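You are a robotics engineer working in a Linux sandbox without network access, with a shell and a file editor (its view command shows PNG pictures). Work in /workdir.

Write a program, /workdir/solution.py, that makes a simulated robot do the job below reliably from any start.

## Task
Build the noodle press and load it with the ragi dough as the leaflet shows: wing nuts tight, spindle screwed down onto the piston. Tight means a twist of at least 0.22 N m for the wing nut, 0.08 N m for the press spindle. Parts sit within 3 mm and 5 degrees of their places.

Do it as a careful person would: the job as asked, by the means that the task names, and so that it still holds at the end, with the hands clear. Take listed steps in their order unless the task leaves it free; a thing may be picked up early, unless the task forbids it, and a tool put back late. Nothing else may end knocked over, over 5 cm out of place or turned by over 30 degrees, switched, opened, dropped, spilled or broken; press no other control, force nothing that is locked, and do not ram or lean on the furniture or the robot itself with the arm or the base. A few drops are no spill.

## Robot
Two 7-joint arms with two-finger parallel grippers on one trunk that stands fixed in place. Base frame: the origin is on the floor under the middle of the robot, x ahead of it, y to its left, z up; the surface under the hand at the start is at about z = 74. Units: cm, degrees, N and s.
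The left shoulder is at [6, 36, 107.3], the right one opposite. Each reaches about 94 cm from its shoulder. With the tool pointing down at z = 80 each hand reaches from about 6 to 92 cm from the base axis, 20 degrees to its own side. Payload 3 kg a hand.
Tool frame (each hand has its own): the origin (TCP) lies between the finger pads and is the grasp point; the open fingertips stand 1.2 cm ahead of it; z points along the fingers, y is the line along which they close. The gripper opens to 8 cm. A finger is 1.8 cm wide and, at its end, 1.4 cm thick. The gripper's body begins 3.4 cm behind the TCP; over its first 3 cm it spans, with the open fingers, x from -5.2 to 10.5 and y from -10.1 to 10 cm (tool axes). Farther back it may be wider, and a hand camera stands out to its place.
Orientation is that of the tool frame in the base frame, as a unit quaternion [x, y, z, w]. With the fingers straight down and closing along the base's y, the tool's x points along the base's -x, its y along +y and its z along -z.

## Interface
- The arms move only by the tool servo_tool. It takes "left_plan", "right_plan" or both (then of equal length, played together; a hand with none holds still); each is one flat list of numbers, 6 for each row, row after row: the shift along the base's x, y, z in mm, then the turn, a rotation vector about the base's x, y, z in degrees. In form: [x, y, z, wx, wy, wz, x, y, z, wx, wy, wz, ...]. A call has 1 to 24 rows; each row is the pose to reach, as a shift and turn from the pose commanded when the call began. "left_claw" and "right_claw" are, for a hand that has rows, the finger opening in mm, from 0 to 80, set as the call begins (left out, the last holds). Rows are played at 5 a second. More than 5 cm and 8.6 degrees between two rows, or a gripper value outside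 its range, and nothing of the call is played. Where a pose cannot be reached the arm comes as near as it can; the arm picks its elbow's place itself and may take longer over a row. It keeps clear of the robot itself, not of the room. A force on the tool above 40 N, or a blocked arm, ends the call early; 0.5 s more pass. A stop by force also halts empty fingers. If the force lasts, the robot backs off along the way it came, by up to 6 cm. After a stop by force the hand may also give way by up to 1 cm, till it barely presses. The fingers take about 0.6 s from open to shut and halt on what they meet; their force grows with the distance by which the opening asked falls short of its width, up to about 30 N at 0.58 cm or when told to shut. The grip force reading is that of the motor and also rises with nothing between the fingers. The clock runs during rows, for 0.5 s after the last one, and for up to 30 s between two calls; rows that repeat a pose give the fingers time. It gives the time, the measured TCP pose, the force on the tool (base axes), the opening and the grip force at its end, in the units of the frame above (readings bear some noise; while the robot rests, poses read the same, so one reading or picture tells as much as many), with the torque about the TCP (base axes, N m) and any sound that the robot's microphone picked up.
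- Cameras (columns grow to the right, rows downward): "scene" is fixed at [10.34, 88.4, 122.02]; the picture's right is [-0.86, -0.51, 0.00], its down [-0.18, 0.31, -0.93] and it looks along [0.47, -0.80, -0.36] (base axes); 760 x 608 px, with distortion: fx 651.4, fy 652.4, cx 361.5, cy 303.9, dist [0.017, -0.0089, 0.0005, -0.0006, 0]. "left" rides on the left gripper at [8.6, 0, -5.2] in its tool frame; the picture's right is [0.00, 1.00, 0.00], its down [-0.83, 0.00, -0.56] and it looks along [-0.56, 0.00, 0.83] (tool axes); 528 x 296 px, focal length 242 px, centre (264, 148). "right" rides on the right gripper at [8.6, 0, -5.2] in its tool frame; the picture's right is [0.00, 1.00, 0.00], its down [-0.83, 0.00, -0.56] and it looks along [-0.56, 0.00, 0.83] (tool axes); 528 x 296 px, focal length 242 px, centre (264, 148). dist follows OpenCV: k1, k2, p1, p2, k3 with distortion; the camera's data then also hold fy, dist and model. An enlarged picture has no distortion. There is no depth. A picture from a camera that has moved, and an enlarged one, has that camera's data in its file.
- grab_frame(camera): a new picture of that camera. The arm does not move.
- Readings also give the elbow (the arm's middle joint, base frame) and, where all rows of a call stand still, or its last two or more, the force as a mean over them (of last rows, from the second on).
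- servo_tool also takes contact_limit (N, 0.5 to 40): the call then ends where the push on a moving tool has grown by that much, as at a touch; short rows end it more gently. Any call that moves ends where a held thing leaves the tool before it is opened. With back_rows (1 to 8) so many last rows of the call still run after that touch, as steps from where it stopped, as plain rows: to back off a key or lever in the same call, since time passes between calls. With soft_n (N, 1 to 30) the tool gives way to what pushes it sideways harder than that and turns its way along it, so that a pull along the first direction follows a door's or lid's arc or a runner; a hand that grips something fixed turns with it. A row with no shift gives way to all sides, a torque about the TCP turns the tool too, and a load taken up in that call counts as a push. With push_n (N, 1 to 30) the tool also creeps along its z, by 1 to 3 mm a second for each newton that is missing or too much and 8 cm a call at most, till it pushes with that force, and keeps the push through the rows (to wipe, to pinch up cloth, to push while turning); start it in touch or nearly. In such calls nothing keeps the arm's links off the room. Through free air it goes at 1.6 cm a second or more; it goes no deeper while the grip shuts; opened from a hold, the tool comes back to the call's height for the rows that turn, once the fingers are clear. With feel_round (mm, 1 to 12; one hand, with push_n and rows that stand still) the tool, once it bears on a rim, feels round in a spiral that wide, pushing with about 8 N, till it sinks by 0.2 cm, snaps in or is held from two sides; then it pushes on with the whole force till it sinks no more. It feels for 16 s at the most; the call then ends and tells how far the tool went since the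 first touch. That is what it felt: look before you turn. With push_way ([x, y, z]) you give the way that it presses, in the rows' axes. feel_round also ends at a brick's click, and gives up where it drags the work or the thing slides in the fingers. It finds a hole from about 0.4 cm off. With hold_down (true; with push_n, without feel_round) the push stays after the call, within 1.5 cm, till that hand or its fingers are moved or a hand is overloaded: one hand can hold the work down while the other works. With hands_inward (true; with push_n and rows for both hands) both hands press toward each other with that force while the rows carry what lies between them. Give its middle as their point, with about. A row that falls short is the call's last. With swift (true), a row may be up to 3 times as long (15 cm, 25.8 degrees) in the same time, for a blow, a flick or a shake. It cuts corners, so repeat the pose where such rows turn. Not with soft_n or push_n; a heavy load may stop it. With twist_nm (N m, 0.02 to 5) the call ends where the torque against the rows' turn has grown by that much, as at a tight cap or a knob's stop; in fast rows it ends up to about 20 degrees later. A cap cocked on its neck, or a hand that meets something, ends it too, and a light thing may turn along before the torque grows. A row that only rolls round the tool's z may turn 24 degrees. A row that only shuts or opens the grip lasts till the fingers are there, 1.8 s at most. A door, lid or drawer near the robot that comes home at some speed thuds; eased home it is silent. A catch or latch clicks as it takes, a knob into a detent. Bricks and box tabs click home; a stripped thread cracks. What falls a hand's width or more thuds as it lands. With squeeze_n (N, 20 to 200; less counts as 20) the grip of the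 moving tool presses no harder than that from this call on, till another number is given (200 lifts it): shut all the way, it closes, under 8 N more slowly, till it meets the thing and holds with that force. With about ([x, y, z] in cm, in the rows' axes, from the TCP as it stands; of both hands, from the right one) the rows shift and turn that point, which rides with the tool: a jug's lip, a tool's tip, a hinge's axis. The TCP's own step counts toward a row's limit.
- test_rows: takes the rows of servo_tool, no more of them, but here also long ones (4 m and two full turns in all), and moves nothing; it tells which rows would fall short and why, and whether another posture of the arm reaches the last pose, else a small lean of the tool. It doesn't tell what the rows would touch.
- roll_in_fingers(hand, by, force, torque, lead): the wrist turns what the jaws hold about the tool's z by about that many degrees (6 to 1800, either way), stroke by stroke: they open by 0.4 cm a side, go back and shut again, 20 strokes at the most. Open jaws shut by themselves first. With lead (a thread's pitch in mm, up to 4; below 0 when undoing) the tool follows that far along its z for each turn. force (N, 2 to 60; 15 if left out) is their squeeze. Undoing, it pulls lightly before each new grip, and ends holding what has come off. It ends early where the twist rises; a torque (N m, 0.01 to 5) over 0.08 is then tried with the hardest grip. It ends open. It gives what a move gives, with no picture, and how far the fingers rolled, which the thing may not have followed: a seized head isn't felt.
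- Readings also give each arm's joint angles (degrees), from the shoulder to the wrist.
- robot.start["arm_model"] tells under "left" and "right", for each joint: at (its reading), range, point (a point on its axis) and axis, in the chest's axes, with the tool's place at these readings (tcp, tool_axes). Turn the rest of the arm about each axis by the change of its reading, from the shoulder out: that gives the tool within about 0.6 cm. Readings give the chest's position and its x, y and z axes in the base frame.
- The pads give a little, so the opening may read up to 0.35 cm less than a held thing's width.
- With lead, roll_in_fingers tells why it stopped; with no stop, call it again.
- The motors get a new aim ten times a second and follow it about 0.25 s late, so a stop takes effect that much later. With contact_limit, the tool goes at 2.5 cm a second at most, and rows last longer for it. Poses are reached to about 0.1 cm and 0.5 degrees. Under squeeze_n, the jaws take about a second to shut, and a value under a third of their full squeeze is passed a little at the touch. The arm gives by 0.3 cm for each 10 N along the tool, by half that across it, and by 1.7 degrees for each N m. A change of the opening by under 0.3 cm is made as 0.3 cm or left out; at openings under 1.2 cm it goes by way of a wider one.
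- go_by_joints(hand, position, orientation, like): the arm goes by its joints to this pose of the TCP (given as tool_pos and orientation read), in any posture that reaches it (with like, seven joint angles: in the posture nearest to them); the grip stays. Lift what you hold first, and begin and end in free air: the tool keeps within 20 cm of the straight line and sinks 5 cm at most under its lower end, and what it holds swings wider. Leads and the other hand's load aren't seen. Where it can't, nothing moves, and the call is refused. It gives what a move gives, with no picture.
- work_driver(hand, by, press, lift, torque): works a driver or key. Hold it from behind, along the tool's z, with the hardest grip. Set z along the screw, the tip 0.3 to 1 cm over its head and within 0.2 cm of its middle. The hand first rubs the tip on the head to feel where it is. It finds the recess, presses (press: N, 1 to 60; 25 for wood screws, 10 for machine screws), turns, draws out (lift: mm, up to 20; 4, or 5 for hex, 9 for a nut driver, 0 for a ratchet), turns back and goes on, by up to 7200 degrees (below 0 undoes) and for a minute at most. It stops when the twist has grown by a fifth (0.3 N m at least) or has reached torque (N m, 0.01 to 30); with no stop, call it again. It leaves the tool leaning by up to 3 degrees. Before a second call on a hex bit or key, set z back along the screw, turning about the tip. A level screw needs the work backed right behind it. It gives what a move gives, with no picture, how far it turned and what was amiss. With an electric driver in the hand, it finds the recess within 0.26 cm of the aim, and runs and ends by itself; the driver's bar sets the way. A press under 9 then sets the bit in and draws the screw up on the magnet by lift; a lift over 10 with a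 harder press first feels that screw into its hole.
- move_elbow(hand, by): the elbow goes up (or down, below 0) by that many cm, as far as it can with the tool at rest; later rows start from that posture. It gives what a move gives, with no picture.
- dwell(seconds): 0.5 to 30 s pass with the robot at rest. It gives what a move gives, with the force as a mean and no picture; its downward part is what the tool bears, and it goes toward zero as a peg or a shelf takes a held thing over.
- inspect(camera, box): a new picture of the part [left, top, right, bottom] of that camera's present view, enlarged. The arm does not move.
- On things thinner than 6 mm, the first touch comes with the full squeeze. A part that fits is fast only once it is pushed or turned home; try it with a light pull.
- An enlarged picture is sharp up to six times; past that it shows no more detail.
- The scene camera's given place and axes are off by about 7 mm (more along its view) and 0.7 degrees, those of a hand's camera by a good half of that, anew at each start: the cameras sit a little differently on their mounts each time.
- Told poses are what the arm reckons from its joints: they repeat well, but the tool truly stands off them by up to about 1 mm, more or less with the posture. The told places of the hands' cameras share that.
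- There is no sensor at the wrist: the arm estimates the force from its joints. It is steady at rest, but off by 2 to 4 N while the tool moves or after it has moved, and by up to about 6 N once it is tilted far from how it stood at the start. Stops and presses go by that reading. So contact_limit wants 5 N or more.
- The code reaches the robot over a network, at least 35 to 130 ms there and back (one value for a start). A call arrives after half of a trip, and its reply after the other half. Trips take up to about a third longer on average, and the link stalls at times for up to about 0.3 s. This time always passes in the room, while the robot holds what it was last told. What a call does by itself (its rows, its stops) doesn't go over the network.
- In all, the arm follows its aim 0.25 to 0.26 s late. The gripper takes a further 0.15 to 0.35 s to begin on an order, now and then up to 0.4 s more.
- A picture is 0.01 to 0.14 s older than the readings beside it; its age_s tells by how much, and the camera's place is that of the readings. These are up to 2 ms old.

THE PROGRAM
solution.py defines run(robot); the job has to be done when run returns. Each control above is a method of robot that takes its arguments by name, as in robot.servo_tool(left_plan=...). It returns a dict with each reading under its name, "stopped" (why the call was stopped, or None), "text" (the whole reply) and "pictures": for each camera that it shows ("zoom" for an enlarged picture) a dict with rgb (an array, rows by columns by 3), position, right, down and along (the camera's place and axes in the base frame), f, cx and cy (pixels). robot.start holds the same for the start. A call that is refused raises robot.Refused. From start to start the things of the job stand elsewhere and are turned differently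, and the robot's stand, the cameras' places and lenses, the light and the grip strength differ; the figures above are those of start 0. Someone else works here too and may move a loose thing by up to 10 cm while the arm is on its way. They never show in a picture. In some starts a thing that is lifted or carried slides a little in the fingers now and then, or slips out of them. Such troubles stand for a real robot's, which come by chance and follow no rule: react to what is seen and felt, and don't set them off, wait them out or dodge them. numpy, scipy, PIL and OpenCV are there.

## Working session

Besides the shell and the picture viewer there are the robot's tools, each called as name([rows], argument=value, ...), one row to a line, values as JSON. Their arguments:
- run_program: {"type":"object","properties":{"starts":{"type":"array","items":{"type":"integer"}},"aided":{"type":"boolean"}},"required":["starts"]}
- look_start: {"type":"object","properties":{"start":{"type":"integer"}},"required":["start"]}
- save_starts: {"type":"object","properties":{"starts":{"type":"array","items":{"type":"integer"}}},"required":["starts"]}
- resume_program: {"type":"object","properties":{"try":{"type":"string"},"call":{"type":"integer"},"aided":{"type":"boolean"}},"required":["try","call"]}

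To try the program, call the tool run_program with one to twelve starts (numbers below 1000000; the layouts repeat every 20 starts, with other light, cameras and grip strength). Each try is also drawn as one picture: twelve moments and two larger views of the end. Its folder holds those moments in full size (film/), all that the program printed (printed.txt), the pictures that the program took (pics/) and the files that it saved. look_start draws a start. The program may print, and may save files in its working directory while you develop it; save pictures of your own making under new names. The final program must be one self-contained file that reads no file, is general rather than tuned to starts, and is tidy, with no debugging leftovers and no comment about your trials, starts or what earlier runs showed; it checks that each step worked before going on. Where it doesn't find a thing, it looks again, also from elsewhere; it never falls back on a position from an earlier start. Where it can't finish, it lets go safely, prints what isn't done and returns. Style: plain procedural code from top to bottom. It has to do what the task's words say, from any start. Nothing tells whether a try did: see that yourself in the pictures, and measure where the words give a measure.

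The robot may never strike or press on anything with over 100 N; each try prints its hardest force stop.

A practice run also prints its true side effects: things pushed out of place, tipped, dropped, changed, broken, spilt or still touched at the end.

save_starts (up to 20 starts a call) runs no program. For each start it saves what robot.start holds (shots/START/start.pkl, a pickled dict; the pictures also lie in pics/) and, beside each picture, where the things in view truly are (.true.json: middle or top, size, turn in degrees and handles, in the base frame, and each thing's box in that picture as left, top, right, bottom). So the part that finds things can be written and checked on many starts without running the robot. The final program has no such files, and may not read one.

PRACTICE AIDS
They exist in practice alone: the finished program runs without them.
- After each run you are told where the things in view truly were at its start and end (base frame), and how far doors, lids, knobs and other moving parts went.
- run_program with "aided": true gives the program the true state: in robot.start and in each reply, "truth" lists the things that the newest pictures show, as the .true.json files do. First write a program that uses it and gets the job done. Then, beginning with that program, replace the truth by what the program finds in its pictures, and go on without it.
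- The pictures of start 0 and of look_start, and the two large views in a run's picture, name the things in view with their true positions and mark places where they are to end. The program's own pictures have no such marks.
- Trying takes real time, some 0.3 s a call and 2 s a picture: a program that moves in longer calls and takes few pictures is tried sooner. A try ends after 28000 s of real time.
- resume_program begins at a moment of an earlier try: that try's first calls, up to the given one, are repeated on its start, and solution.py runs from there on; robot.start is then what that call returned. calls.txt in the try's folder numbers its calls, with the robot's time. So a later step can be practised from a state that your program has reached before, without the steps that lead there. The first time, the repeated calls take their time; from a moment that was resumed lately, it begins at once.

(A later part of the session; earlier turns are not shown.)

```bash
cd /workdir && ls && wc -l src/*.py dev/*.py && cat build.sh && cat src/a_head.py src/b_shapes.py
```

```text
build.sh
dev
lay.py
pics
runs
shots
solution.py
src
start0
truth.py
    78 src/a_head.py
   196 src/b_shapes.py
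   213 src/c_fit.py
   179 src/d_find.py
   206 src/e_move.py
    83 src/f_survey.py
   137 src/g_grip.py
   246 src/h_steps.py
    57 dev/base0.py
    43 dev/cal1.py
    66 dev/cal2.py
    80 dev/cal3.py
    86 dev/cal4.py
    33 dev/dbg.py
    24 dev/dims.py
    18 dev/e1.py
    27 dev/e2.py
    30 dev/e3.py
    52 dev/fit0.py
    15 dev/leaf.py
    26 dev/lib.py
    10 dev/mo.py
     7 dev/mos.py
    14 dev/r1.py
    22 dev/s1.py
    14 dev/t1.py
     9 dev/t10.py
     6 dev/t11.py
    12 dev/t2.py
    17 dev/t3.py
    18 dev/t4.py
    33 dev/t5.py
    14 dev/t6.py
    16 dev/t7.py
    37 dev/t8.py
    14 dev/t9.py
    21 dev/util.py
    14 dev/v1.py
     8 dev/v2.py
    32 dev/v3.py
    53 dev/x1.py
    25 dev/x2.py
    12 dev/x3.py
    14 dev/x4.py
    24 dev/x5.py
    21 dev/x6.py
    16 dev/x7.py
  2378 total
#!/bin/bash
cd /workdir; cat src/*.py dev/dbg.py $1 > solution.py; python -c "compile(open('solution.py').read(),'s','exec')"
"""Builds the noodle press and loads it with the dough, in the order of the leaflet.

Lengths are in cm and angles in degrees. A pose is a 4 x 4 matrix in the robot's base frame.
Parts are found by fitting the edges of their known shapes to the hand cameras' pictures.
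"""
from itertools import chain

import cv2
import numpy as np
from scipy.spatial import cKDTree
from scipy.spatial.transform import Rotation

HANDS = ("left", "right")
UP = np.array([0.0, 0, 1])
state = {}


# ---------------------------------------------------------------- poses

def shift(x=0.0, y=0.0, z=0.0):
    pose = np.eye(4)
    pose[:3, 3] = x, y, z
    return pose


def turn(x=0.0, y=0.0, z=0.0):
    pose = np.eye(4)
    pose[:3, :3] = cv2.Rodrigues(np.radians([x, y, z]).astype(float))[0]
    return pose


def inverse(pose):
    return np.linalg.inv(pose)


def apply(pose, points):
    return np.asarray(points, float) @ pose[:3, :3].T + pose[:3, 3]


def rotation_vector(pose):
    return Rotation.from_matrix(pose[:3, :3]).as_rotvec(degrees=True)


def unit(vectors):
    return vectors / (np.linalg.norm(vectors, axis=-1, keepdims=True) + 1e-12)


def heading(vector):
    return float(np.degrees(np.arctan2(vector[1], vector[0])))


def wrap(angle, period=360.0):
    return (angle + period / 2) % period - period / 2


def distance(a, b):
    """The level distance between the origins of two poses."""
    return float(np.linalg.norm(a[:2, 3] - b[:2, 3]))


def lean(pose):
    """The angle between a pose's z axis and the vertical."""
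    return float(np.degrees(np.arccos(np.clip(abs(pose[2, 2]), 0, 1))))


def aligned(pose, axis):
    """The pose, turned about its origin the shortest way until its z axis, or the opposite, is this one."""
    axis = axis * np.sign(pose[:3, 2] @ axis)
    across = np.cross(pose[:3, 2], axis)
    angle = np.degrees(np.arcsin(min(1.0, np.linalg.norm(across))))
    return shift(*pose[:3, 3]) @ turn(*unit(across) * angle) @ shift(*-pose[:3, 3]) @ pose


def pointing_down(place, yaw, tilt=0.0):
    """A tool pose. The camera looks along the yaw; a positive tilt raises it."""
    return shift(*place) @ turn(z=yaw) @ turn(y=tilt) @ np.diag([-1.0, 1, -1, 1])


# ---------------------------------------------------------------- shapes

def solid_of(outline, profile, holes=(), at=np.eye(4), creases=(0, -1), spacing=0.15):
    """A convex solid: an anticlockwise outline, scaled at each (height, scale) of a profile.

    It is kept as face planes and as points along its edges, each with the edge's direction, the
    normals of the two faces that meet there and whether it is a crease, which shows even where
    it is no outline. Holes are (x, y, radius) and count only as edges on the two end faces.
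    """
    outline = np.asarray(outline, float)
    rings = [np.c_[outline * scale, np.full(len(outline), height)] for height, scale in profile]
    walls = [unit(np.cross(np.roll(low, -1, 0) - low, high - low)) for low, high in zip(rings, rings[1:])]
    up = np.tile([0.0, 0, 1], (len(outline), 1))
    runs = []
    for i, (ring, below, above) in enumerate(zip(rings, [-up, *walls], [*walls, up])):
        faces = (above, below) if i else (below, above)
        runs.append((ring, np.roll(ring, -1, 0), *faces, i in creases or i - len(rings) in creases))
    for low, high, wall in zip(rings, rings[1:], walls):
        runs.append((low, high, np.roll(wall, 1, 0), wall, False))
    for x, y, radius in holes:
        rim = circle(radius, x, y)
        for (height, _), side in ((profile[0], -1), (profile[-1], 1)):
            ring, face = np.c_[rim, np.full(len(rim), height)], np.tile([0.0, 0, side], (len(rim), 1))
            runs.append((ring, np.roll(ring, -1, 0), face, face, True))
    edges = []
    for starts, ends, faces, others, crease in runs:
        counts = np.maximum(1, np.round(np.linalg.norm(ends - starts, axis=1) / spacing)).astype(int)
        which = np.repeat(np.arange(len(starts)), counts)
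        parts = np.concatenate([(np.arange(count) + 0.5) / count for count in counts])[:, None]
        vectors = [v[which] @ at[:3, :3].T for v in (unit(ends - starts), faces, others)]
        edges.append(np.c_[apply(at, starts[which] + (ends - starts)[which] * parts), *vectors, np.full(len(which), crease)])
    planes = np.vstack([*(np.c_[wall, -(wall * ring).sum(1)] for wall, ring in zip(walls, rings)),
                        [0, 0, 1, -profile[-1][0]], [0, 0, -1, profile[0][0]]])
    return {"edges": np.vstack(edges), "planes": planes @ inverse(at), "corners": apply(at, np.vstack(rings))}


def circle(radius, x=0.0, y=0.0):
    angles = np.linspace(0, 2 * np.pi, int(np.clip(radius * 20, 28, 72)), endpoint=False)
    return np.c_[np.cos(angles), np.sin(angles)] * radius / np.cos(angles[1] / 2) ** 0.5 + [x, y]


def lathe(*profile, hole=0.0, **more):
    """A round solid through the given (radius, height) points."""
    first = profile[0][0]
    return solid_of(circle(first), [(z, r / first) for r, z in profile], [(0, 0, hole)] if hole else (), **more)


def drum(radius, bottom, top, **more):
    return lathe((radius, bottom), (radius, top), **more)


def slab(outline, bottom, top, **more):
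    return solid_of(outline, [(bottom, 1), (top, 1)], **more)


def box(xs, ys, zs, **more):
    return slab([(xs[0], ys[0]), (xs[1], ys[0]), (xs[1], ys[1]), (xs[0], ys[1])], *zs, **more)


def gap_to(solid, points):
    """How far the points lie outside a solid; below zero inside."""
    return (points @ solid["planes"][:, :3].T + solid["planes"][:, 3]).max(1)


def shape(*solids):
    """Joins solids, leaving out the edges that lie in or on another one of them."""
    edges = []
    for solid in solids:
        own = solid["edges"]
        inward = own[:, :3] - 0.03 * own[:, 6:9] + 0.03 * own[:, 9:12]
        keep = np.ones(len(own), bool)
        for other in solids:
            if other is not solid:
                keep &= gap_to(other, inward) > 0
        edges.append(own[keep])
    corners = np.vstack([solid["corners"] for solid in solids])
    middle = (corners.min(0) + corners.max(0)) / 2
    return {"solids": solids, "edges": np.vstack(edges), "middle": middle,
            "radius": float(np.linalg.norm(corners - middle, axis=1).max())}


def three_arms(inner):
    angles = np.linspace(-np.pi / 2, np.pi / 2, 25)
    tip = np.c_[ROD_CIRCLE + 1.3 * np.cos(angles), 1.3 * np.sin(angles)]
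    outline = np.vstack([[inner, -1.3], tip, [inner, 1.3]])
    return [slab(outline, 0, PLATE, holes=[(ROD_CIRCLE, 0, 0.44)], at=turn(z=a)) for a in (0, 120, 240)]


ROD_CIRCLE = 6.8
ROD_TOP = 15.92
BASE_TOP = 1.74
LEG = 5.5
SLEEVE = 6.2
PLATE = 0.8
FLANGE = 1.15
SPINDLE_BAR = 8.35
RODS = [turn(z=a) @ shift(ROD_CIRCLE) for a in (0, 120, 240)]
CRADLE = BASE_TOP + LEG
BARREL = CRADLE + PLATE - FLANGE
MOUTH = BARREL + 6.0
HEAD = CRADLE + PLATE + SLEEVE

# The steps of the leaflet: each part and its place in the frame of the press base.
STEPS = [
    ("dish", shift(z=BASE_TOP)),
    *[("leg", rod @ shift(z=BASE_TOP)) for rod in RODS],
    ("cradle", shift(z=CRADLE)),
    ("barrel", shift(z=BARREL)),
    ("die", shift(z=BARREL + 0.3)),
    ("dough", shift(z=BARREL + 0.55)),
    ("piston", shift(z=BARREL + 3.6)),
    *[("sleeve", rod @ shift(z=CRADLE + PLATE)) for rod in RODS],
    ("head plate", shift(z=HEAD)),
    *[("wing nut", rod @ shift(z=HEAD + PLATE)) for rod in RODS],
    ("spindle", shift(z=BARREL + 6.7)),
]
FILLING = ("die", "dough", "piston")
# The height at which each part first meets the press, and the lowest to which the tool can follow it.
ENTRY = {"dish": 2.2, "barrel": CRADLE + PLATE, "spindle": HEAD + 2.0, **dict.fromkeys(FILLING, MOUTH),
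         **dict.fromkeys(("leg", "cradle", "sleeve", "head plate", "wing nut"), ROD_TOP)}
LOWEST = {**dict.fromkeys(("leg", "cradle"), ROD_TOP - 3.0), **dict.fromkeys(FILLING, MOUTH + 1.35)}

WING = [(0.6, 0.35), (0.9, 0.35), (1.42, 0.48), (1.98, 1.3), (2.07, 1.55), (1.97, 2.05), (1.68, 2.19),
        (1.18, 1.97), (0.6, 0.96)]

DISC = shape(lathe((8.77, -0.04), (8.77, 1.47), (8.57, BASE_TOP), creases=()), drum(4.6, BASE_TOP, 2.18, hole=4.34))
POSTS = shape(*[lathe((0.4, BASE_TOP), (0.4, ROD_TOP - 1.05), (0.4, ROD_TOP - 0.17), (0.3, ROD_TOP),
                      at=rod, creases=(1, -1), spacing=0.25) for rod in RODS])
SHAPES = {
    "base": shape(*DISC["solids"], *POSTS["solids"]),
    "leg": shape(drum(1.15, 0, LEG, hole=0.44)),
    "dish": shape(lathe((3.85, 0), (4.98, 2.37), hole=4.68)),
    "cradle": shape(drum(4.0, 0, PLATE, hole=2.81), *three_arms(3.5)),
    "barrel": shape(drum(2.73, 0, 6.0, hole=2.55), drum(3.21, FLANGE, 1.56)),
    "die": shape(drum(2.36, 0.07, 1.15, hole=2.21)),
    "dough": shape(lathe((1.7, 0), (1.92, 0.3), (1.92, 2.77), (1.65, 3.1), creases=())),
    "piston": shape(drum(2.34, 0.1, 0.92), drum(0.78, 0.92, 3.14)),
    "sleeve": shape(drum(0.9, 0, SLEEVE, hole=0.44)),
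    "head plate": shape(drum(2.6, 0, PLATE), drum(1.7, PLATE, 2.0, hole=0.73), *three_arms(2.0)),
    "wing nut": shape(drum(0.88, 0, 1.12, hole=0.4),
                      *[slab(WING, -0.15, 0.15, at=turn(z=a) @ turn(x=90)) for a in (0, 180)]),
    "spindle": shape(drum(0.7, 0, 7.4, creases=()), drum(0.98, 7.4, 9.2),
                     drum(0.67, -4.0, 4.0, at=shift(z=SPINDLE_BAR) @ turn(y=90))),
    "saucer": shape(lathe((2.6, 0), (4.2, 0.7))),
    "pad": shape(drum(3.9, 0, 1.4)),
    "block": shape(drum(3.15, 0, 4.05)),
    "leaflet": shape(box((0, 0.3), (-21, 21), (0, 29.7), at=shift(z=0.2) @ turn(y=27.5), spacing=0.6)),
}
BARREL_WALL = shape(*[box((2.57, 2.73), (-0.36, 0.36), (0, 6.0), at=turn(z=a), spacing=5) for a in range(0, 360, 15)])


def filled(form):
    """Points all over the surface of a shape."""
    corners = np.vstack([solid["corners"] for solid in form["solids"]])
    cell = float(np.clip(form["radius"] / 16, 0.4, 1.0))
    axes = [np.arange(low, high + cell, cell) for low, high in zip(corners.min(0), corners.max(0))]
    grid = np.stack(np.meshgrid(*axes), -1).reshape(-1, 3)
    points = [corners, form["edges"][:, :3]]
    for solid in form["solids"]:
        gaps = grid @ solid["planes"][:, :3].T + solid["planes"][:, 3]
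        near = np.abs(gaps.max(1)) < cell / 2
        faces = solid["planes"][gaps[near].argmax(1), :3]
        flat = grid[near] - faces * gaps[near].max(1)[:, None]
        points.append(flat[gap_to(solid, flat) < 0.01])
    points = np.vstack(points)
    return points[np.unique(np.round(points / 0.3), axis=0, return_index=True)[1]]


CLOUDS = {kind: filled(form) for kind, form in SHAPES.items()}


def beam(section, low, high, axis):
    """A convex section, given in the other two axes in their turn, drawn out along the x or the y axis."""
    frame = np.eye(4)
    frame[:3, :3] = np.roll(np.eye(3), -1 - axis, 1)
    return slab(section, low, high, at=frame, spacing=5)


# The gripper without its fingers, in the tool frame: body, side box, camera, stalk, flange and plug.
HAND_BODY = [
    beam([(-11, -3.1), (-6, -2.6), (-3.4, -1.8), (-3.4, 1.8), (-6, 2.6), (-11, 3.1)], -10.2, 10.2, 1),
    box((-5.2, 0), (-1.6, 1.6), (-8.3, -4.5), spacing=5),
    box((7.9, 10.9), (-1.3, 1.3), (-8.0, -4.3), spacing=5),
    beam([(-10, 2), (-8, 2), (-5.5, 9), (-7.5, 9)], -0.7, 0.7, 1),
    box((-3.6, 3.6), (-8.8, 0), (-15.5, -11), spacing=5),
    box((-2, 2), (0, 10.5), (-13, -8), spacing=5),
    drum(4.5, -22, -11, spacing=5),
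]
FINGER = [(0, -3.7), (2.6, -3.7), (2.6, -2.5), (1.4, 1.2), (0, 1.2)]


def fingers(gap, margin=0.0):
    section = np.array(FINGER) + [gap / 2, 0] + margin * np.array([(-1, 0), (1, 0), (1, 0), (1, 1), (-1, 1)])
    return [beam(side, -0.95 - margin, 0.95 + margin, 0) for side in (section, section[::-1] * [-1, 1])]
```

```bash
cd /workdir && cat src/c_fit.py src/d_find.py
```

```text
# ---------------------------------------------------------------- fitting shapes to pictures

TINT = 1.0


def prepared(raw, hand):
    """A picture with its camera's told pose and a smoothed, logarithmic copy to look for edges in."""
    told = shift(*raw["position"])
    told[:3, :3] = Rotation.from_matrix(np.array([raw["right"], raw["down"], raw["along"]]).T).as_matrix()
    smooth = cv2.GaussianBlur(np.log(raw["rgb"].astype(np.float32) + 25), (0, 0), 1.0)
    smooth += TINT * (smooth - smooth.mean(2, keepdims=True))
    grain = float(np.median(np.linalg.norm(smooth[:, 2:] - smooth[:, :-2], axis=2))) / 2
    return {"hand": hand, "told": told, "rgb": raw["rgb"], "smooth": smooth, "faint": max(0.008, 3 * grain),
            "f": raw["f"], "centre": np.array([raw["cx"], raw["cy"]]), "blockers": []}


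def camera(picture):
    return picture["told"] @ state["mount"][picture["hand"]]


def project(picture, points):
    """The pixels and depths of points."""
    local = apply(inverse(camera(picture)), points)
    depth = np.maximum(local[..., 2:], 0.5)
    return picture["centre"] + picture["f"] * local[..., :2] / depth, depth[..., 0]


def in_frame(picture, pixels, border=3):
    height, width = picture["rgb"].shape[:2]
    return ((pixels > border) & (pixels < [width - border, height - border])).all(-1)


def sample(image, pixels):
    pixels = (pixels - 0.5).astype(np.float32)
    return cv2.remap(image, pixels[..., 0], pixels[..., 1], cv2.INTER_LINEAR, borderMode=cv2.BORDER_REPLICATE)


def hidden(form, pose, eye, points, shrink):
    """Which of the points a shape hides from the eye."""
    eye, points = apply(inverse(pose), eye), apply(inverse(pose), points)
    rays = unit(points - eye)
    offset = form["middle"] - eye
    near = np.flatnonzero(offset @ offset - (rays @ offset) ** 2 < (form["radius"] + 0.3) ** 2)
    result = np.zeros(len(points), bool)
    for solid in form["solids"] if len(near) else ():
        planes = solid["planes"]
        start = planes[:, :3] @ eye + planes[:, 3] + shrink
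        end = points[near] @ planes[:, :3].T + planes[:, 3] + shrink
        crossing = start / np.where(np.abs(start - end) < 1e-9, 1e-9, start - end)
        enters = np.where(start > 0, np.where(end > 0, 2.0, crossing), 0.0).max(1)
        leaves = np.where((start <= 0) & (end > 0), crossing, 1.0).min(1)
        result[near[enters < leaves]] = True
    return result


def outline_of(form, eye):
    """The edge points of a shape that show from an eye, given in the shape's own frame."""
    edges = form["edges"]
    toward = eye - edges[:, :3]
    first, second = (edges[:, 6:9] * toward).sum(1) > 0, (edges[:, 9:12] * toward).sum(1) > 0
    edges = edges[(first != second) | (first & second & (edges[:, 12] > 0))]
    return edges[~hidden(form, np.eye(4), eye, edges[:, :3], 0.025)]


def visible_edges(picture, form, pose, blockers=()):
    """The edge points of a shape that a picture can show, and their directions, in the base frame."""
    eye = camera(picture)[:3, 3]
    edges = outline_of(form, apply(inverse(pose), eye))
    points, directions = apply(pose, edges[:, :3]), edges[:, 3:6] @ pose[:3, :3].T
    keep = in_frame(picture, project(picture, points)[0])
    for other, other_pose in [*picture["blockers"], *blockers]:
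        if keep.any():
            keep[keep] = ~hidden(other, other_pose, eye, points[keep], 0.025)
    return points[keep], directions[keep]


def edge_normals(picture, points, directions):
    pixels, depth = project(picture, points)
    along = unit(project(picture, points + 0.01 * directions)[0] - pixels)
    return pixels, depth, along, np.c_[-along[:, 1], along[:, 0]]


def match_edges(picture, points, directions, reach):
    """Looks across each expected edge for a real one, no farther than reach.

    Gives for each point the way across the edge in space, how far the real edge lies that way,
    whether there is one, and the size of a pixel there.
    """
    pixels, depth, along, across = edge_normals(picture, points, directions)
    pixel = depth / picture["f"]
    span = max(2.5, reach / np.median(pixel))
    steps = np.arange(-span - 1, span + 1.01, 0.5)
    lines = pixels[:, None] + across[:, None] * steps[:, None]
    before, middle, after = (sample(picture["smooth"], lines + k * along[:, None]) for k in (-1.5, 0, 1.5))
    profile = (before + middle + after) / 3
    slope = np.linalg.norm(profile[:, 2:] - profile[:, :-2], axis=2)
    drift = np.linalg.norm(after - before, axis=2)[:, 2:-2] / 3
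    strength, steps = slope[:, 1:-1], steps[2:-2]
    peaks = (strength >= slope[:, 2:]) & (strength > slope[:, :-2]) & (strength > picture["faint"])
    peaks &= drift < 0.5 * strength
    merit = np.where(peaks, np.sqrt(np.minimum(strength, 0.1)) * np.exp(-(steps / span) ** 2), 0)
    best, rows = merit.argmax(1), np.arange(len(points))
    a, b, c = (slope[rows, best + k] for k in range(3))
    offset = steps[best] + np.clip(0.25 * (a - c) / np.minimum(a - 2 * b + c, -1e-9), -0.25, 0.25)
    ray = (pixels - picture["centre"]) / picture["f"]
    way = np.c_[across, -(across * ray).sum(1)] @ camera(picture)[:3, :3].T
    return way, offset * pixel, merit.max(1) > 0, pixel


def edge_equations(picture, form, pose, reach, blockers=()):
    """Weighted equations way * movement = offset for the edge points of a shape in one picture."""
    points, directions = visible_edges(picture, form, pose, blockers)
    if len(points) < 8:
        return np.zeros((0, 3)), np.zeros((0, 3)), np.zeros(0), np.zeros(0), np.zeros(0, bool)
    way, offset, found, pixel = match_edges(picture, points, directions, reach)
    noise = 0.015 + 0.4 * pixel
    weight = found / (1 + (offset / np.maximum(0.4 * reach, noise)) ** 2) ** 2 / noise ** 2
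    return points, way, offset, weight * min(1.0, 40 / len(points)), found & (np.abs(offset) < 0.04 + pixel)


def rigid_rows(points, way, frame):
    """How a small shift and turn (in degrees) of a frame moves points along their ways."""
    axes = frame[:3, :3]
    return np.c_[way @ axes, np.radians(np.cross(points - frame[:3, 3], way) @ axes)]


def moved(pose, frame, step):
    return frame @ shift(*step[:3]) @ turn(*step[3:]) @ inverse(frame) @ pose


def fit(pictures, form, guess, freedom, reach=0.4, frame=None, blockers=()):
    """Fits a shape to pictures. Gives its pose and the share of its edges that were matched.

    Freedom is how far the guess may be off along and about the axes of the frame.
    """
    frame = shift(*guess[:3, 3]) if frame is None else frame
    prior = np.diag(1 / np.square(freedom))
    total, matched = np.zeros(6), []
    for share in (1, 1, 0.6, 0.6, 0.35, 0.2, 0.1):
        pose = moved(guess, frame, total)
        normal, pull, matched = prior.copy(), -prior @ total, []
        for picture in pictures:
            points, way, offset, weight, good = edge_equations(picture, form, pose, reach * share, blockers)
            rows = rigid_rows(points, way, frame @ shift(*total[:3]))
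            normal += rows.T @ (rows * weight[:, None])
            pull += rows.T @ (offset * weight)
            matched.extend(good)
        if len(matched) < 20:
            return guess, 0.0
        total += np.linalg.solve(normal, pull)
    return moved(guess, frame, total), float(np.mean(matched))


def share_of(result):
    return result[1]


def best_shift(pictures, form, pose, shifts, step):
    """Tries a shape at these shifts of a pose. Gives the best pose and the contrast across its edges there."""
    contrast, count = np.zeros(len(shifts)), np.zeros(len(shifts))
    for picture in pictures:
        edges = outline_of(form, apply(inverse(pose), camera(picture)[:3, 3]))
        edges = edges[::1 + len(edges) // 200]
        points = apply(pose, edges[:, :3])
        _, depth, _, across = edge_normals(picture, points, edges[:, 3:6] @ pose[:3, :3].T)
        pixels = project(picture, points + shifts[:, None])[0]
        width = max(1.0, 0.7 * step * picture["f"] / float(np.median(depth)))
        smooth = cv2.GaussianBlur(picture["smooth"], (0, 0), 0.5 * width)
        change = np.linalg.norm(sample(smooth, pixels + width * across) - sample(smooth, pixels - width * across), axis=2)
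        shown = in_frame(picture, pixels)
        contrast += (shown * change / (change + 0.1)).sum(1)
        count += shown.sum(1)
    score = contrast / (count + 0.2 * count.max() + 1)
    return shift(*shifts[score.argmax()]) @ pose, float(score.max())


def slid(pictures, form, pose, reach):
    """The pose, shifted level by up to reach to where the pictures' edges match the shape's best."""
    line = np.linspace(-reach, reach, 25)
    return best_shift(pictures, form, pose, np.array([(x, y, 0) for x in line for y in line]), reach / 12)[0]


def calibrate(hand, sightings):
    """Finds how a hand's camera sits on its mount, from (picture, fitted pose) pairs of the press base.

    Each picture may be off by a small shift of its own, as the arm's posture errs. Gives the base's pose.
    """
    count = 12 + 3 * len(sightings)
    prior = np.diag(1 / np.square([0.6, 0.6, 0.6, 0.4, 0.4, 0.4, 2, 2, 0.1, 0.05, 0.05, 10] + [0.04] * (count - 12)))
    first = sightings[0][1]
    frame = shift(first[0, 3], first[1, 3], state["table"])
    guess = frame @ turn(z=heading(first[:3, 0]))
    matches = [edge_equations(picture, SHAPES["base"], pose, 0.05) for picture, pose in sightings]
    total = np.zeros(count)
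    for _ in range(4):
        mount = shift(*total[:3]) @ turn(*total[3:6])
        normal, pull = prior.copy(), -prior @ total
        for i, ((picture, pose), (points, way, offset, weight, _)) in enumerate(zip(sightings, matches)):
            own = slice(12 + 3 * i, 15 + 3 * i)
            base = shift(*total[own]) @ moved(guess, frame, total[6:12])
            base = base @ turn(z=120 * round(rotation_vector(inverse(base) @ pose)[2] / 120))
            expected = apply(camera(picture) @ inverse(picture["told"] @ mount) @ base @ inverse(pose), points)
            rows = np.zeros((len(points), count))
            rows[:, :6] = -rigid_rows(points, way, camera(picture))
            rows[:, 6:12] = rigid_rows(points, way, frame)
            rows[:, own] = way
            normal += rows.T @ (rows * weight[:, None])
            pull += rows.T @ ((offset - (way * (expected - points)).sum(1)) * weight)
        total += np.linalg.solve(normal, pull)
    state["mount"][hand] = shift(*total[:3]) @ turn(*total[3:6])
    return moved(guess, frame, total[6:12])


# ---------------------------------------------------------------- finding things on the table

def lying(radius, length):
    return shift(z=radius) @ turn(y=90) @ shift(z=-length / 2)


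# The ways in which each thing can rest: its pose over a point of the table, the height of its
# plainest edges, and the turn after which it looks the same again (0 if it is round).
RESTS = {
    "leaflet": [(np.eye(4), 0.3, 360)],
    "base": [(np.eye(4), 1.4, 120)],
    "cradle": [(shift(z=1.4), 2.2, 120), (np.eye(4), PLATE, 120)],
    "head plate": [(np.eye(4), PLATE, 120)],
    "dish": [(np.eye(4), 2.37, 0)],
    "spindle": [(np.eye(4), SPINDLE_BAR, 180)],
    "barrel": [(np.eye(4), 6.0, 0)],
    "dough": [(shift(z=0.4), 3.3, 0)],
    "piston": [(np.eye(4), 0.9, 0)],
    "die": [(np.eye(4), 1.2, 0)],
    "leg": [(np.eye(4), LEG, 0), (lying(1.15, LEG), 1.15, 180)],
    "sleeve": [(np.eye(4), SLEEVE, 0), (lying(0.9, SLEEVE), 0.9, 180)],
    "wing nut": [(lying(0.86, 2.2) @ turn(z=90), 1.0, 360), (np.eye(4), 1.3, 180)],
}
WORK_AREA = (15, 100, -55, 85)
COUNTS = {"leg": 3, "sleeve": 3, "wing nut": 3}
COLOURS = {"leaflet": "pale", "base": "green", "cradle": "brass", "head plate": "brass", "dish": "steel",
           "spindle": "brown", "barrel": "brass", "dough": "brown", "piston": "brass", "die": "steel",
           "leg": "black", "sleeve": "steel", "wing nut": "steel"}


def colour_of(picture, form, pose):
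    """Warmth, greenness and lightness just inside a shape's edges, against the picture as a whole."""
    edges = outline_of(form, apply(inverse(pose), camera(picture)[:3, 3]))
    edges = edges[(edges[:, 6:9] != edges[:, 9:12]).any(1)]
    pixels = project(picture, apply(pose, edges[:, :3] - 0.12 * (edges[:, 6:9] + edges[:, 9:12])))[0]
    pixels = pixels[in_frame(picture, pixels)]
    if len(pixels) < 5:
        return np.zeros(3)
    inside = sample(picture["smooth"], pixels[None])[0]
    around = picture["smooth"][::8, ::8].reshape(-1, 3)
    around = around[np.ptp(around, axis=1) <= max(0.5, np.percentile(np.ptp(around, axis=1), 10))]
    mix = np.array([[1, 0, -1], [-1, 1, 0], [1, 1, 1]]).T / [1 + TINT, 1 + TINT, 3]
    return np.median(inside @ mix, axis=0) - np.median(around @ mix, axis=0)


def has_colour(picture, kind, pose):
    warm, green, light = colour_of(picture, SHAPES[kind], pose)
    return {"green": green > 0.06, "brass": warm > 0.5, "brown": 0.15 < warm < 0.8 and green < -0.08,
            "black": light < -0.25 and abs(warm) < 0.3, "pale": light > 0.1 and warm < 0.5,
            "steel": warm < 0.4 and abs(green) < 0.15 and light > -0.3}[COLOURS[kind]]


def edge_map(picture, height, area, cell):
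    """The edge directions of a picture laid onto a level plane, as doubled angles."""
    xs, ys = np.arange(area[0], area[1], cell), np.arange(area[2], area[3], cell)
    pixels = project(picture, np.stack(np.broadcast_arrays(xs[:, None], ys[None], height), -1))[0]
    flat = cv2.GaussianBlur(sample(picture["smooth"], pixels), (0, 0), 0.8)
    dx, dy = cv2.Sobel(flat, -1, 0, 1) / 8, cv2.Sobel(flat, -1, 1, 0) / 8
    cosine, sine = (dx * dx - dy * dy).sum(2), 2 * (dx * dy).sum(2)
    power = np.hypot(cosine, sine) + 1e-9
    scale = in_frame(picture, pixels) / (power + 0.03 * np.sqrt(power))
    return (cosine * scale).astype(np.float32), (sine * scale).astype(np.float32)


def stencil(form, pose, level, cell):
    """The doubled angles of a shape's edges near one height, as seen from straight above."""
    edges = outline_of(form, apply(inverse(pose), [0, 0, 200.0]))
    points, directions = apply(pose, edges[:, :3]), edges[:, 3:6] @ pose[:3, :3].T
    keep = (np.abs(points[:, 2] - level) < 0.95) & (np.abs(directions[:, 2]) < 0.7)
    cells = np.round(points[keep, :2] / cell).astype(int)
    angles = 2 * np.arctan2(directions[keep, 0], -directions[keep, 1])
    half = np.abs(cells).max()
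    layers = np.zeros((2, 2 * half + 1, 2 * half + 1), np.float32)
    for layer, values in zip(layers, (np.cos(angles), np.sin(angles))):
        np.add.at(layer, tuple((cells + half).T), values / len(cells))
    return layers


def covered_area(picture, height, limits):
    eye = camera(picture)
    size = np.array(picture["rgb"].shape[1::-1])
    rays = np.c_[(np.array([[0, 0], [0, 1], [1, 0], [1, 1]]) * size - picture["centre"]) / picture["f"], np.ones(4)]
    rays = rays @ eye[:3, :3].T
    corners = eye[:3, 3] + rays * ((height - eye[2, 3]) / np.minimum(rays[:, 2], -0.2))[:, None]
    low, high = np.maximum(corners.min(0)[:2], limits[::2]), np.minimum(corners.max(0)[:2], limits[1::2])
    return low[0], high[0], low[1], high[1]


def candidates(picture, kind, rest, limits):
    """Poses at which a thing's plainest edges would explain edges of the picture, with their scores."""
    resting, level, period = rest
    form = SHAPES[kind]
    cell = 0.12 if form["radius"] < 4.5 else 0.2 if form["radius"] < 20 else 0.35
    area = covered_area(picture, state["table"] + level, limits)
    if min(area[1] - area[0], area[3] - area[2]) < 2:
        return []
    maps = edge_map(picture, state["table"] + level, area, cell)
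    yaws = np.arange(0, period, 100 * cell / form["radius"] * 1.8) if period and kind != "base" else [0.0]
    if kind == "leaflet":
        yaws = np.arange(-30, 30.1, 1.5)
    best, best_yaw = np.full(maps[0].shape, -1.0), np.zeros(maps[0].shape)
    for yaw in yaws:
        layers = stencil(form, turn(z=yaw) @ resting, level, cell)
        score = sum(cv2.filter2D(a, -1, b, borderType=cv2.BORDER_CONSTANT) for a, b in zip(maps, layers))
        best_yaw[score > best] = yaw
        best = np.maximum(best, score)
    window = np.ones((2 * int(1.0 / cell) + 1,) * 2, np.uint8)
    peaks = np.argwhere((best >= cv2.dilate(best, window)) & (best > 0.18))
    found = []
    for i, j in sorted(peaks, key=lambda peak: -best[tuple(peak)])[:12]:
        pose = shift(area[0] + i * cell, area[2] + j * cell, state["table"]) @ turn(z=best_yaw[i, j]) @ resting
        if has_colour(picture, kind, pose):
            found.append((float(best[i, j]), pose))
    return found


def showing(pictures, kind, pose):
    """The pictures in which a thing at this pose would show."""
    if kind == "leaflet":
        return [p for p in pictures if len(visible_edges(p, SHAPES[kind], pose)[0]) > 15]
    return [p for p in pictures if in_frame(p, project(p, apply(pose, SHAPES[kind]["middle"]))[0])]


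def solids_of(things):
    return [(SHAPES[thing["kind"]], thing["pose"]) for thing in things]


def refined(pictures, kind, pose, others, reach=0.5):
    """Fits a thing that rests on the table. Gives its pose and the share of its edges that were matched."""
    form, blockers = SHAPES[kind], solids_of(others)
    if kind == "leaflet":
        return fit(pictures, form, pose, [2, 2, 0.05, 0.05, 0.5, 5], 2 * reach, pose, blockers)
    frame = shift(*apply(pose, form["middle"])) @ turn(z=heading(pose[:3, 2]))
    if kind == "wing nut" and lean(pose) > 45:
        return fit(pictures, form, pose, [1, 1, 0.1, 8, 1, 15], reach, frame, blockers)
    if kind == "spindle":
        blockers.append((SHAPES["block"], pose))
    rise = 0.3 if kind in ("dough", "spindle") else 0.1
    return fit(pictures, form, pose, [1, 1, rise, 0.2, 0.2, 15], reach, frame, blockers)


def overlaps(kind, pose, others):
    """Whether a thing at this pose would stand in the place of another one."""
    points = apply(pose, np.vstack([SHAPES[kind]["edges"][::5, :3], SHAPES[kind]["middle"]]))
    for form, other in solids_of(others):
        local = apply(inverse(other), points)
        if np.linalg.norm(local - form["middle"], axis=1).min() < form["radius"]:
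            if min(gap_to(solid, local).min() for solid in form["solids"]) < -0.25:
                return True
    return False


def find(pictures, kind, others, limits=WORK_AREA, rests=None):
    """Everything in the pictures that could be of this kind, as (share of matched edges, pose), the best first."""
    seen = sorted(((score, number, pose) for number, rest in enumerate(rests or RESTS[kind]) for picture in pictures
                   for score, pose in candidates(picture, kind, rest, limits)), key=lambda item: -item[0])
    tried, results = [], []
    for _, number, pose in seen:
        if len(tried) >= 6 + 4 * COUNTS.get(kind, 1):
            break
        if any(number == n and distance(pose, p) < 1.0 for n, p in tried) or overlaps(kind, pose, others):
            continue
        views = showing(pictures, kind, pose)
        middle = apply(pose, [SHAPES[kind]["middle"]])
        if all(any(hidden(form, other, camera(p)[:3, 3], middle, 0)[0] for form, other in solids_of(others)) for p in views):
            continue
        tried.append((number, pose))
        if kind == "leaflet":
            pose = best_shift(views, SHAPES[kind], pose, np.arange(-30, 30, 0.4)[:, None] * pose[:3, 1], 0.6)[0]
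        pose, share = refined(showing(pictures, kind, pose), kind, pose, others)
        if not overlaps(kind, pose, others):
            results.append((share, pose))
    distinct = []
    for share, pose in sorted(results, key=lambda item: -item[0]):
        if not overlaps(kind, pose, [{"kind": kind, "pose": other} for _, other in distinct]):
            distinct.append((share, pose))
    return distinct
```

```bash
cd /workdir && cat src/e_move.py src/f_survey.py
```

```text
# ---------------------------------------------------------------- moving and looking

SHOULDERS = {"left": np.array([6, 36, 107.3]), "right": np.array([6, -36, 107.3])}
SIDE = {"left": 1, "right": -1}
CAMERA = shift(8.6, 0, -5.2) @ turn(y=-34.26) @ turn(z=90)
TRAVEL = 22.0


def command(name, **arguments):
    reply = getattr(state["robot"], name)(**arguments)
    if "left_tool_pos" in reply:
        state["reading"] = reply
    return reply


def tool(hand):
    pose = shift(*state["reading"][hand + "_tool_pos"])
    pose[:3, :3] = Rotation.from_quat(state["reading"][hand + "_orientation"]).as_matrix()
    return pose


def gap(hand):
    return state["reading"][hand + "_finger_gap"]


def force(hand):
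    return np.array(state["reading"][hand + "_ft_force"])


def differs(a, b, length, angle):
    return np.linalg.norm(a[:3, 3] - b[:3, 3]) > length or np.linalg.norm(rotation_vector(inverse(a) @ b)) > angle


def aim(hand):
    """The pose that the arm was last sent to, from which rows count."""
    sent = state["aim"].get(hand)
    return tool(hand) if sent is None or differs(sent, tool(hand), 0.5, 2.5) else sent


def nearest_on(poses, pose):
    """The pose on the way through some poses that comes nearest to a given one."""
    way = [shift(*(b - a)[:3, 3] * t) @ a @ turn(*rotation_vector(inverse(a) @ b) * t)
           for a, b in zip(poses, poses[1:]) for t in np.linspace(0, 1, 21)]
    return min(way, key=lambda other: np.linalg.norm((other - pose)[:3] * [10, 10, 10, 1]))


def play(hand, poses, opening=None, **options):
    """Sends a hand through poses in one call. Gives why it was stopped, or None."""
    start = aim(hand)
    rows = [np.r_[10 * (pose[:3, 3] - start[:3, 3]), rotation_vector(pose @ inverse(start))] for pose in poses]
    options[hand + "_plan"] = [round(float(value), 3) for value in np.ravel(rows)]
    if opening is not None:
        options[hand + "_claw"] = float(np.clip(10 * opening, 0, 80))
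    stopped = command("servo_tool", **options).get("stopped")
    state["aim"][hand] = nearest_on([start, *poses], tool(hand)) if stopped else poses[-1]
    if stopped and "row's line" not in stopped:
        state["aim"][hand] = None
    return stopped


def wrist_turn(hand, pose):
    """How far the last joint stands from the middle of its range, roughly, with the tool at this pose."""
    return wrap(heading(pose[:3, 1]) - 90 - heading(pose[:3, 3] - SHOULDERS[hand]) + 45 * SIDE[hand])


def path(hand, start, end, step=4.0, angle=7.5):
    """Poses along a straight line, turning the way round that the wrist allows."""
    swing = heading(end[:3, 3] - SHOULDERS[hand]) - heading(start[:3, 3] - SHOULDERS[hand])
    yaw = wrist_turn(hand, end) - wrist_turn(hand, start) + swing
    rest = rotation_vector(inverse(start) @ turn(z=-yaw) @ end)
    offset = end[:3, 3] - start[:3, 3]
    count = int(np.ceil(max(1, np.linalg.norm(offset) / step, np.hypot(yaw, np.linalg.norm(rest)) / angle)))
    spin = shift(*-start[:3, 3]) @ start
    return [shift(*(start[:3, 3] + offset * t)) @ turn(z=yaw * t) @ spin @ turn(*(rest * t))
            for t in np.arange(1, count + 1) / count]


def move(hand, *targets, step=4.0, opening=None, **options):
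    """Moves a hand along straight lines through the targets. Gives why it was stopped, or None."""
    poses = []
    for target in targets:
        poses += path(hand, poses[-1] if poses else aim(hand), target, step)
    poses.append(poses[-1])
    for _ in range(len(poses)):
        if differs(aim(hand), poses[0], 4.8, 8.4):
            poses[:1] = path(hand, aim(hand), poses[0], step)
        stopped = play(hand, poses[:22], opening, **options)
        poses = poses[22:]
        if stopped or not poses:
            return stopped
    return None


def raised(pose, height):
    """The pose, moved straight up to at least this height over the table."""
    return shift(z=max(0.0, state["table"] + height - pose[2, 3])) @ pose


def safe_height(start, end, load):
    """The height at which the tool and the points of its load pass over everything between two poses."""
    if not state["things"]:
        return TRAVEL + 8
    cloud = cloud_of([thing for thing in state["things"] if thing is not state["held"]])
    line = [np.r_[pose[:2, 3], 0] for pose in (start, end)]
    near = gap_to_line(cloud * [1, 1, 0], *line) < 13 + 0.25 * max(lean(start), lean(end))
    points = np.vstack([load, *(solid["corners"] for solid in HAND_BODY + fingers(0))])
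    hang = max(-(points @ pose[2, :3]).min() for pose in (start, end))
    return max(9.5, *(cloud[near, 2] - state["table"])) + hang + 2


def travel(hand, target, opening=None, load=np.zeros((0, 3))):
    """Goes up, across and down to a pose, with the other hand out of the way."""
    if state["working"] != hand:
        park(HANDS[hand == "left"])
        state["working"] = hand
    height = safe_height(aim(hand), target, load)
    return move(hand, raised(aim(hand), height), raised(target, height), target, opening=opening)


def park(hand):
    move(hand, raised(aim(hand), TRAVEL + 8), pointing_down((34, 52 * SIDE[hand], state["table"] + 40), 0))


def set_fingers(hand, opening, **options):
    return play(hand, [aim(hand)] * 3, opening, **options)


def photograph(hand, point=None, size=None):
    """A picture from a hand's camera: all of its view, or enlarged to this size round a point."""
    if point is None:
        raw = command("grab_frame", camera=hand)["pictures"][hand]
    else:
        lens = state["lens"][hand]
        local = apply(inverse(tool(hand) @ CAMERA @ state["mount"][hand]), point)
        whole = np.array(lens["rgb"].shape[1::-1])
        half = whole / 2 * np.clip(size * lens["f"] / max(local[2], 1) / whole[1], 1 / 6, 1)
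        middle = np.clip([lens["cx"], lens["cy"]] + lens["f"] * local[:2] / max(local[2], 1), half, whole - half)
        corners = [int(round(value)) for value in (*(middle - half), *(middle + half))]
        raw = command("inspect", camera=hand, box=corners)["pictures"]["zoom"]
    picture = prepared(raw, hand)
    picture["blockers"] = [({"solids": fingers(gap(hand), 0.15), "middle": np.zeros(3), "radius": 9}, tool(hand))]
    return picture


def viewpoint(point, away, yaw, slant):
    """The tool pose from which its camera looks at a point from this far away, slanted from the vertical."""
    pose = pointing_down((0, 0, 0), yaw, 34.26 - slant) @ CAMERA
    return shift(*(np.asarray(point) - pose[:3, 3] - away * pose[:3, 2])) @ pose @ inverse(CAMERA)


# ---------------------------------------------------------------- keeping clear

def arm_joints(hand, pose):
    """Where the wrist and the elbow will be, roughly, with the tool at this pose."""
    shoulder, back = SHOULDERS[hand], pose[:3, 3] - 20.7 * pose[:3, 2]
    wrist = back
    for _ in range(2):
        line = wrist - shoulder
        length = np.linalg.norm(line)
        along = (length ** 2 + 32.7 ** 2 - 39.3 ** 2) / (2 * length)
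        elbow = shoulder + along * unit(line) + np.sqrt(max(0, 32.7 ** 2 - along ** 2)) * unit(np.cross(line, np.cross([0, 0, 1], line)))
        wrist = back + 8.8 * unit(np.cross(pose[:3, 2], np.cross(elbow - back, pose[:3, 2])))
    return wrist, elbow


def reachable(hand, pose, margin=2.0):
    wrist = arm_joints(hand, pose)[0]
    return 21 < np.linalg.norm(wrist - SHOULDERS[hand]) < 72 - margin and abs(wrist_turn(hand, pose)) < 140


def gap_to_line(points, a, b):
    part = np.clip((points - a) @ (b - a) / ((b - a) @ (b - a) + 1e-9), 0, 1)
    return np.linalg.norm(points - a - part[:, None] * (b - a), axis=1)


def cloud_of(things):
    return np.vstack([apply(thing["pose"], CLOUDS[thing["kind"]]) for thing in things])


def clearance(hand, pose, solids, cloud):
    """The least distance, up to 2 cm, of a hand and forearm from the table and from a cloud of points.

    It counts the way straight down to the pose as well. The fingers may come close to the table.
    """
    least = min(2.0, *(apply(pose, solid["corners"])[:, 2].min() - state["table"] + 0.3 for solid in HAND_BODY))
    wrist, elbow = arm_joints(hand, pose)
    axle = unit(np.cross(pose[:3, 2], elbow - wrist))
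    least = min(least, wrist[2] - 7 * abs(axle[2]) - 6 - state["table"])
    if least < 0.15:
        return float(least)
    high = cloud[cloud[:, 2] > wrist[2] - 15]
    if len(high):
        least = min(least, gap_to_line(high, wrist - 7 * axle, wrist + 7 * axle).min() - 5.5,
                    gap_to_line(high, wrist, elbow).min() - 6)
    near = cloud[np.linalg.norm(cloud[:, :2] - (pose[:3, 3] - 8 * pose[:3, 2])[:2], axis=1) < 14 + 0.2 * lean(pose)]
    for rise in (0, 1.5, 3, 5, 8):
        local = apply(inverse(shift(z=rise) @ pose), near[near[:, 2] > pose[2, 3] + rise - 4])
        for solid in solids:
            inside = ((local > solid["corners"].min(0) - least) & (local < solid["corners"].max(0) + least)).all(1)
            if inside.any():
                least = min(least, gap_to(solid, local[inside]).min())
        if least < 0:
            break
    return float(least)


# ---------------------------------------------------------------- getting to know the table

HOLDERS = {"cradle": "pad", "dough": "saucer", "spindle": "block"}


def survey(offset=0.0):
    """Pictures of the whole table from above, by both hands."""
    pictures = []
    rows = [(32, 3), (37, 14), (41, 25), (42, 37)]
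    for hand, ys in (("right", (0, -28)), ("left", (56, 28))):
        for y in ys:
            for x, slant in rows:
                eye = np.array([x, y + offset, state["table"] + 47])
                pose = viewpoint(eye, 0, 0, slant)
                travel(hand, pose, opening=8)
                pictures.append(photograph(hand, apply(pose @ CAMERA, [0, 0, 47]), 29))
            rows.reverse()
    return pictures


def sight_base(picture, guess, reach, swing):
    """Fits the base to one picture: its disc first, then its rods, turned by up to swing from the guess."""
    starts = [slid([picture], DISC, shift(z=rise) @ guess, reach) for rise in (-1, -0.5, 0, 0.5, 1)]
    pose = max((fit([picture], DISC, start, [1, 1, 1, 0.1, 0.1, 0.01], 0.4) for start in starts), key=share_of)[0]
    nudges = np.array([(x, y, 0) for x in (-0.12, 0, 0.12) for y in (-0.12, 0, 0.12)])
    turned = [best_shift([picture], POSTS, pose @ turn(z=yaw), nudges, 0.15) for yaw in np.arange(-swing, swing, 1.5)]
    pose = max(turned, key=share_of)[0]
    return max((fit([picture], SHAPES["base"], pose, [1, 1, 1, 0.5, 0.5, 5], reach) for reach in (0.3, 0.7)), key=share_of)


def calibrate_hand(hand, base):
    """Looks at the base from several sides to learn how the hand's camera sits. Gives the base's pose."""
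    middle = base[:3, 3] + [0, 0, 8.5]
    ahead = heading(middle - SHOULDERS[hand])
    pictures = []
    for yaw, slant in ((0, 34), (-55, 42), (55, 42), (90, 25), (-90, 25), (0, 8), (0, 50)):
        poses = [viewpoint(middle, away, ahead + yaw, slant) for away in (31, 35, 40)]
        poses = [pose for pose in poses if reachable(hand, pose, 2) and pose[2, 3] > state["table"] + 22]
        if poses:
            travel(hand, poses[0])
            pictures.append(photograph(hand, middle, 25))
    fits = [sight_base(picture, base, 1.8, 60) for picture in pictures]
    for _ in range(2):
        good = [(picture, pose) for picture, (pose, share) in zip(pictures, fits)
                if share > max(0.6, max(map(share_of, fits)) - 0.12)]
        if not good:
            return None
        base = calibrate(hand, good)
        fits = [fit([picture], SHAPES["base"], base, [0.3, 0.3, 0.3, 0.2, 0.2, 1], 0.3) for picture in pictures]
    trace('calib',hand,len(good),len(pictures),' | '.join(str(np.r_[(inverse(base)@p)[:3,3],q]) for p,q in fits)) #D
    return base


def take_stock(pictures):
    """Adds to the known things what is still missing and shows in the pictures."""
    for kind, rests in RESTS.items():
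        missing = COUNTS.get(kind, 1) - sum(thing["kind"] == kind for thing in state["things"])
        for share, pose in find(pictures, kind, state["things"], rests=rests[:1])[:missing] if missing else ():
            trace(kind,desc(pose),'%.2f'%share) #D
            if share > 0.45:
                state["things"].append({"kind": kind, "pose": pose, "missed": []})
                if kind in HOLDERS:
                    state["things"].append({"kind": HOLDERS[kind], "pose": shift(*pose[:2, 3], state["table"])})


def set_up(robot):
    state.update(robot=robot, reading=robot.start, lens=robot.start["pictures"], table=74.0, things=[], aim={},
                 working=None, held=None, mount={hand: np.eye(4) for hand in HANDS})


def get_to_know():
    pictures = survey()
    base = max((item for picture in pictures for item in candidates(picture, "base", RESTS["base"][0], WORK_AREA)),
               key=lambda item: item[0])[1]
    for hand in ("right", "left"):
        base = calibrate_hand(hand, base)
        trace(hand,'mount',desc(state['mount'][hand]),'base',desc(base)) #D
    state["things"].append({"kind": "base", "pose": base, "place": np.eye(4)})
    take_stock(pictures)
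    places = np.array([thing["pose"][:2, 3] for thing in state["things"]])
    state["room"] = places.min(0) + 2, places.max(0) - 2
```

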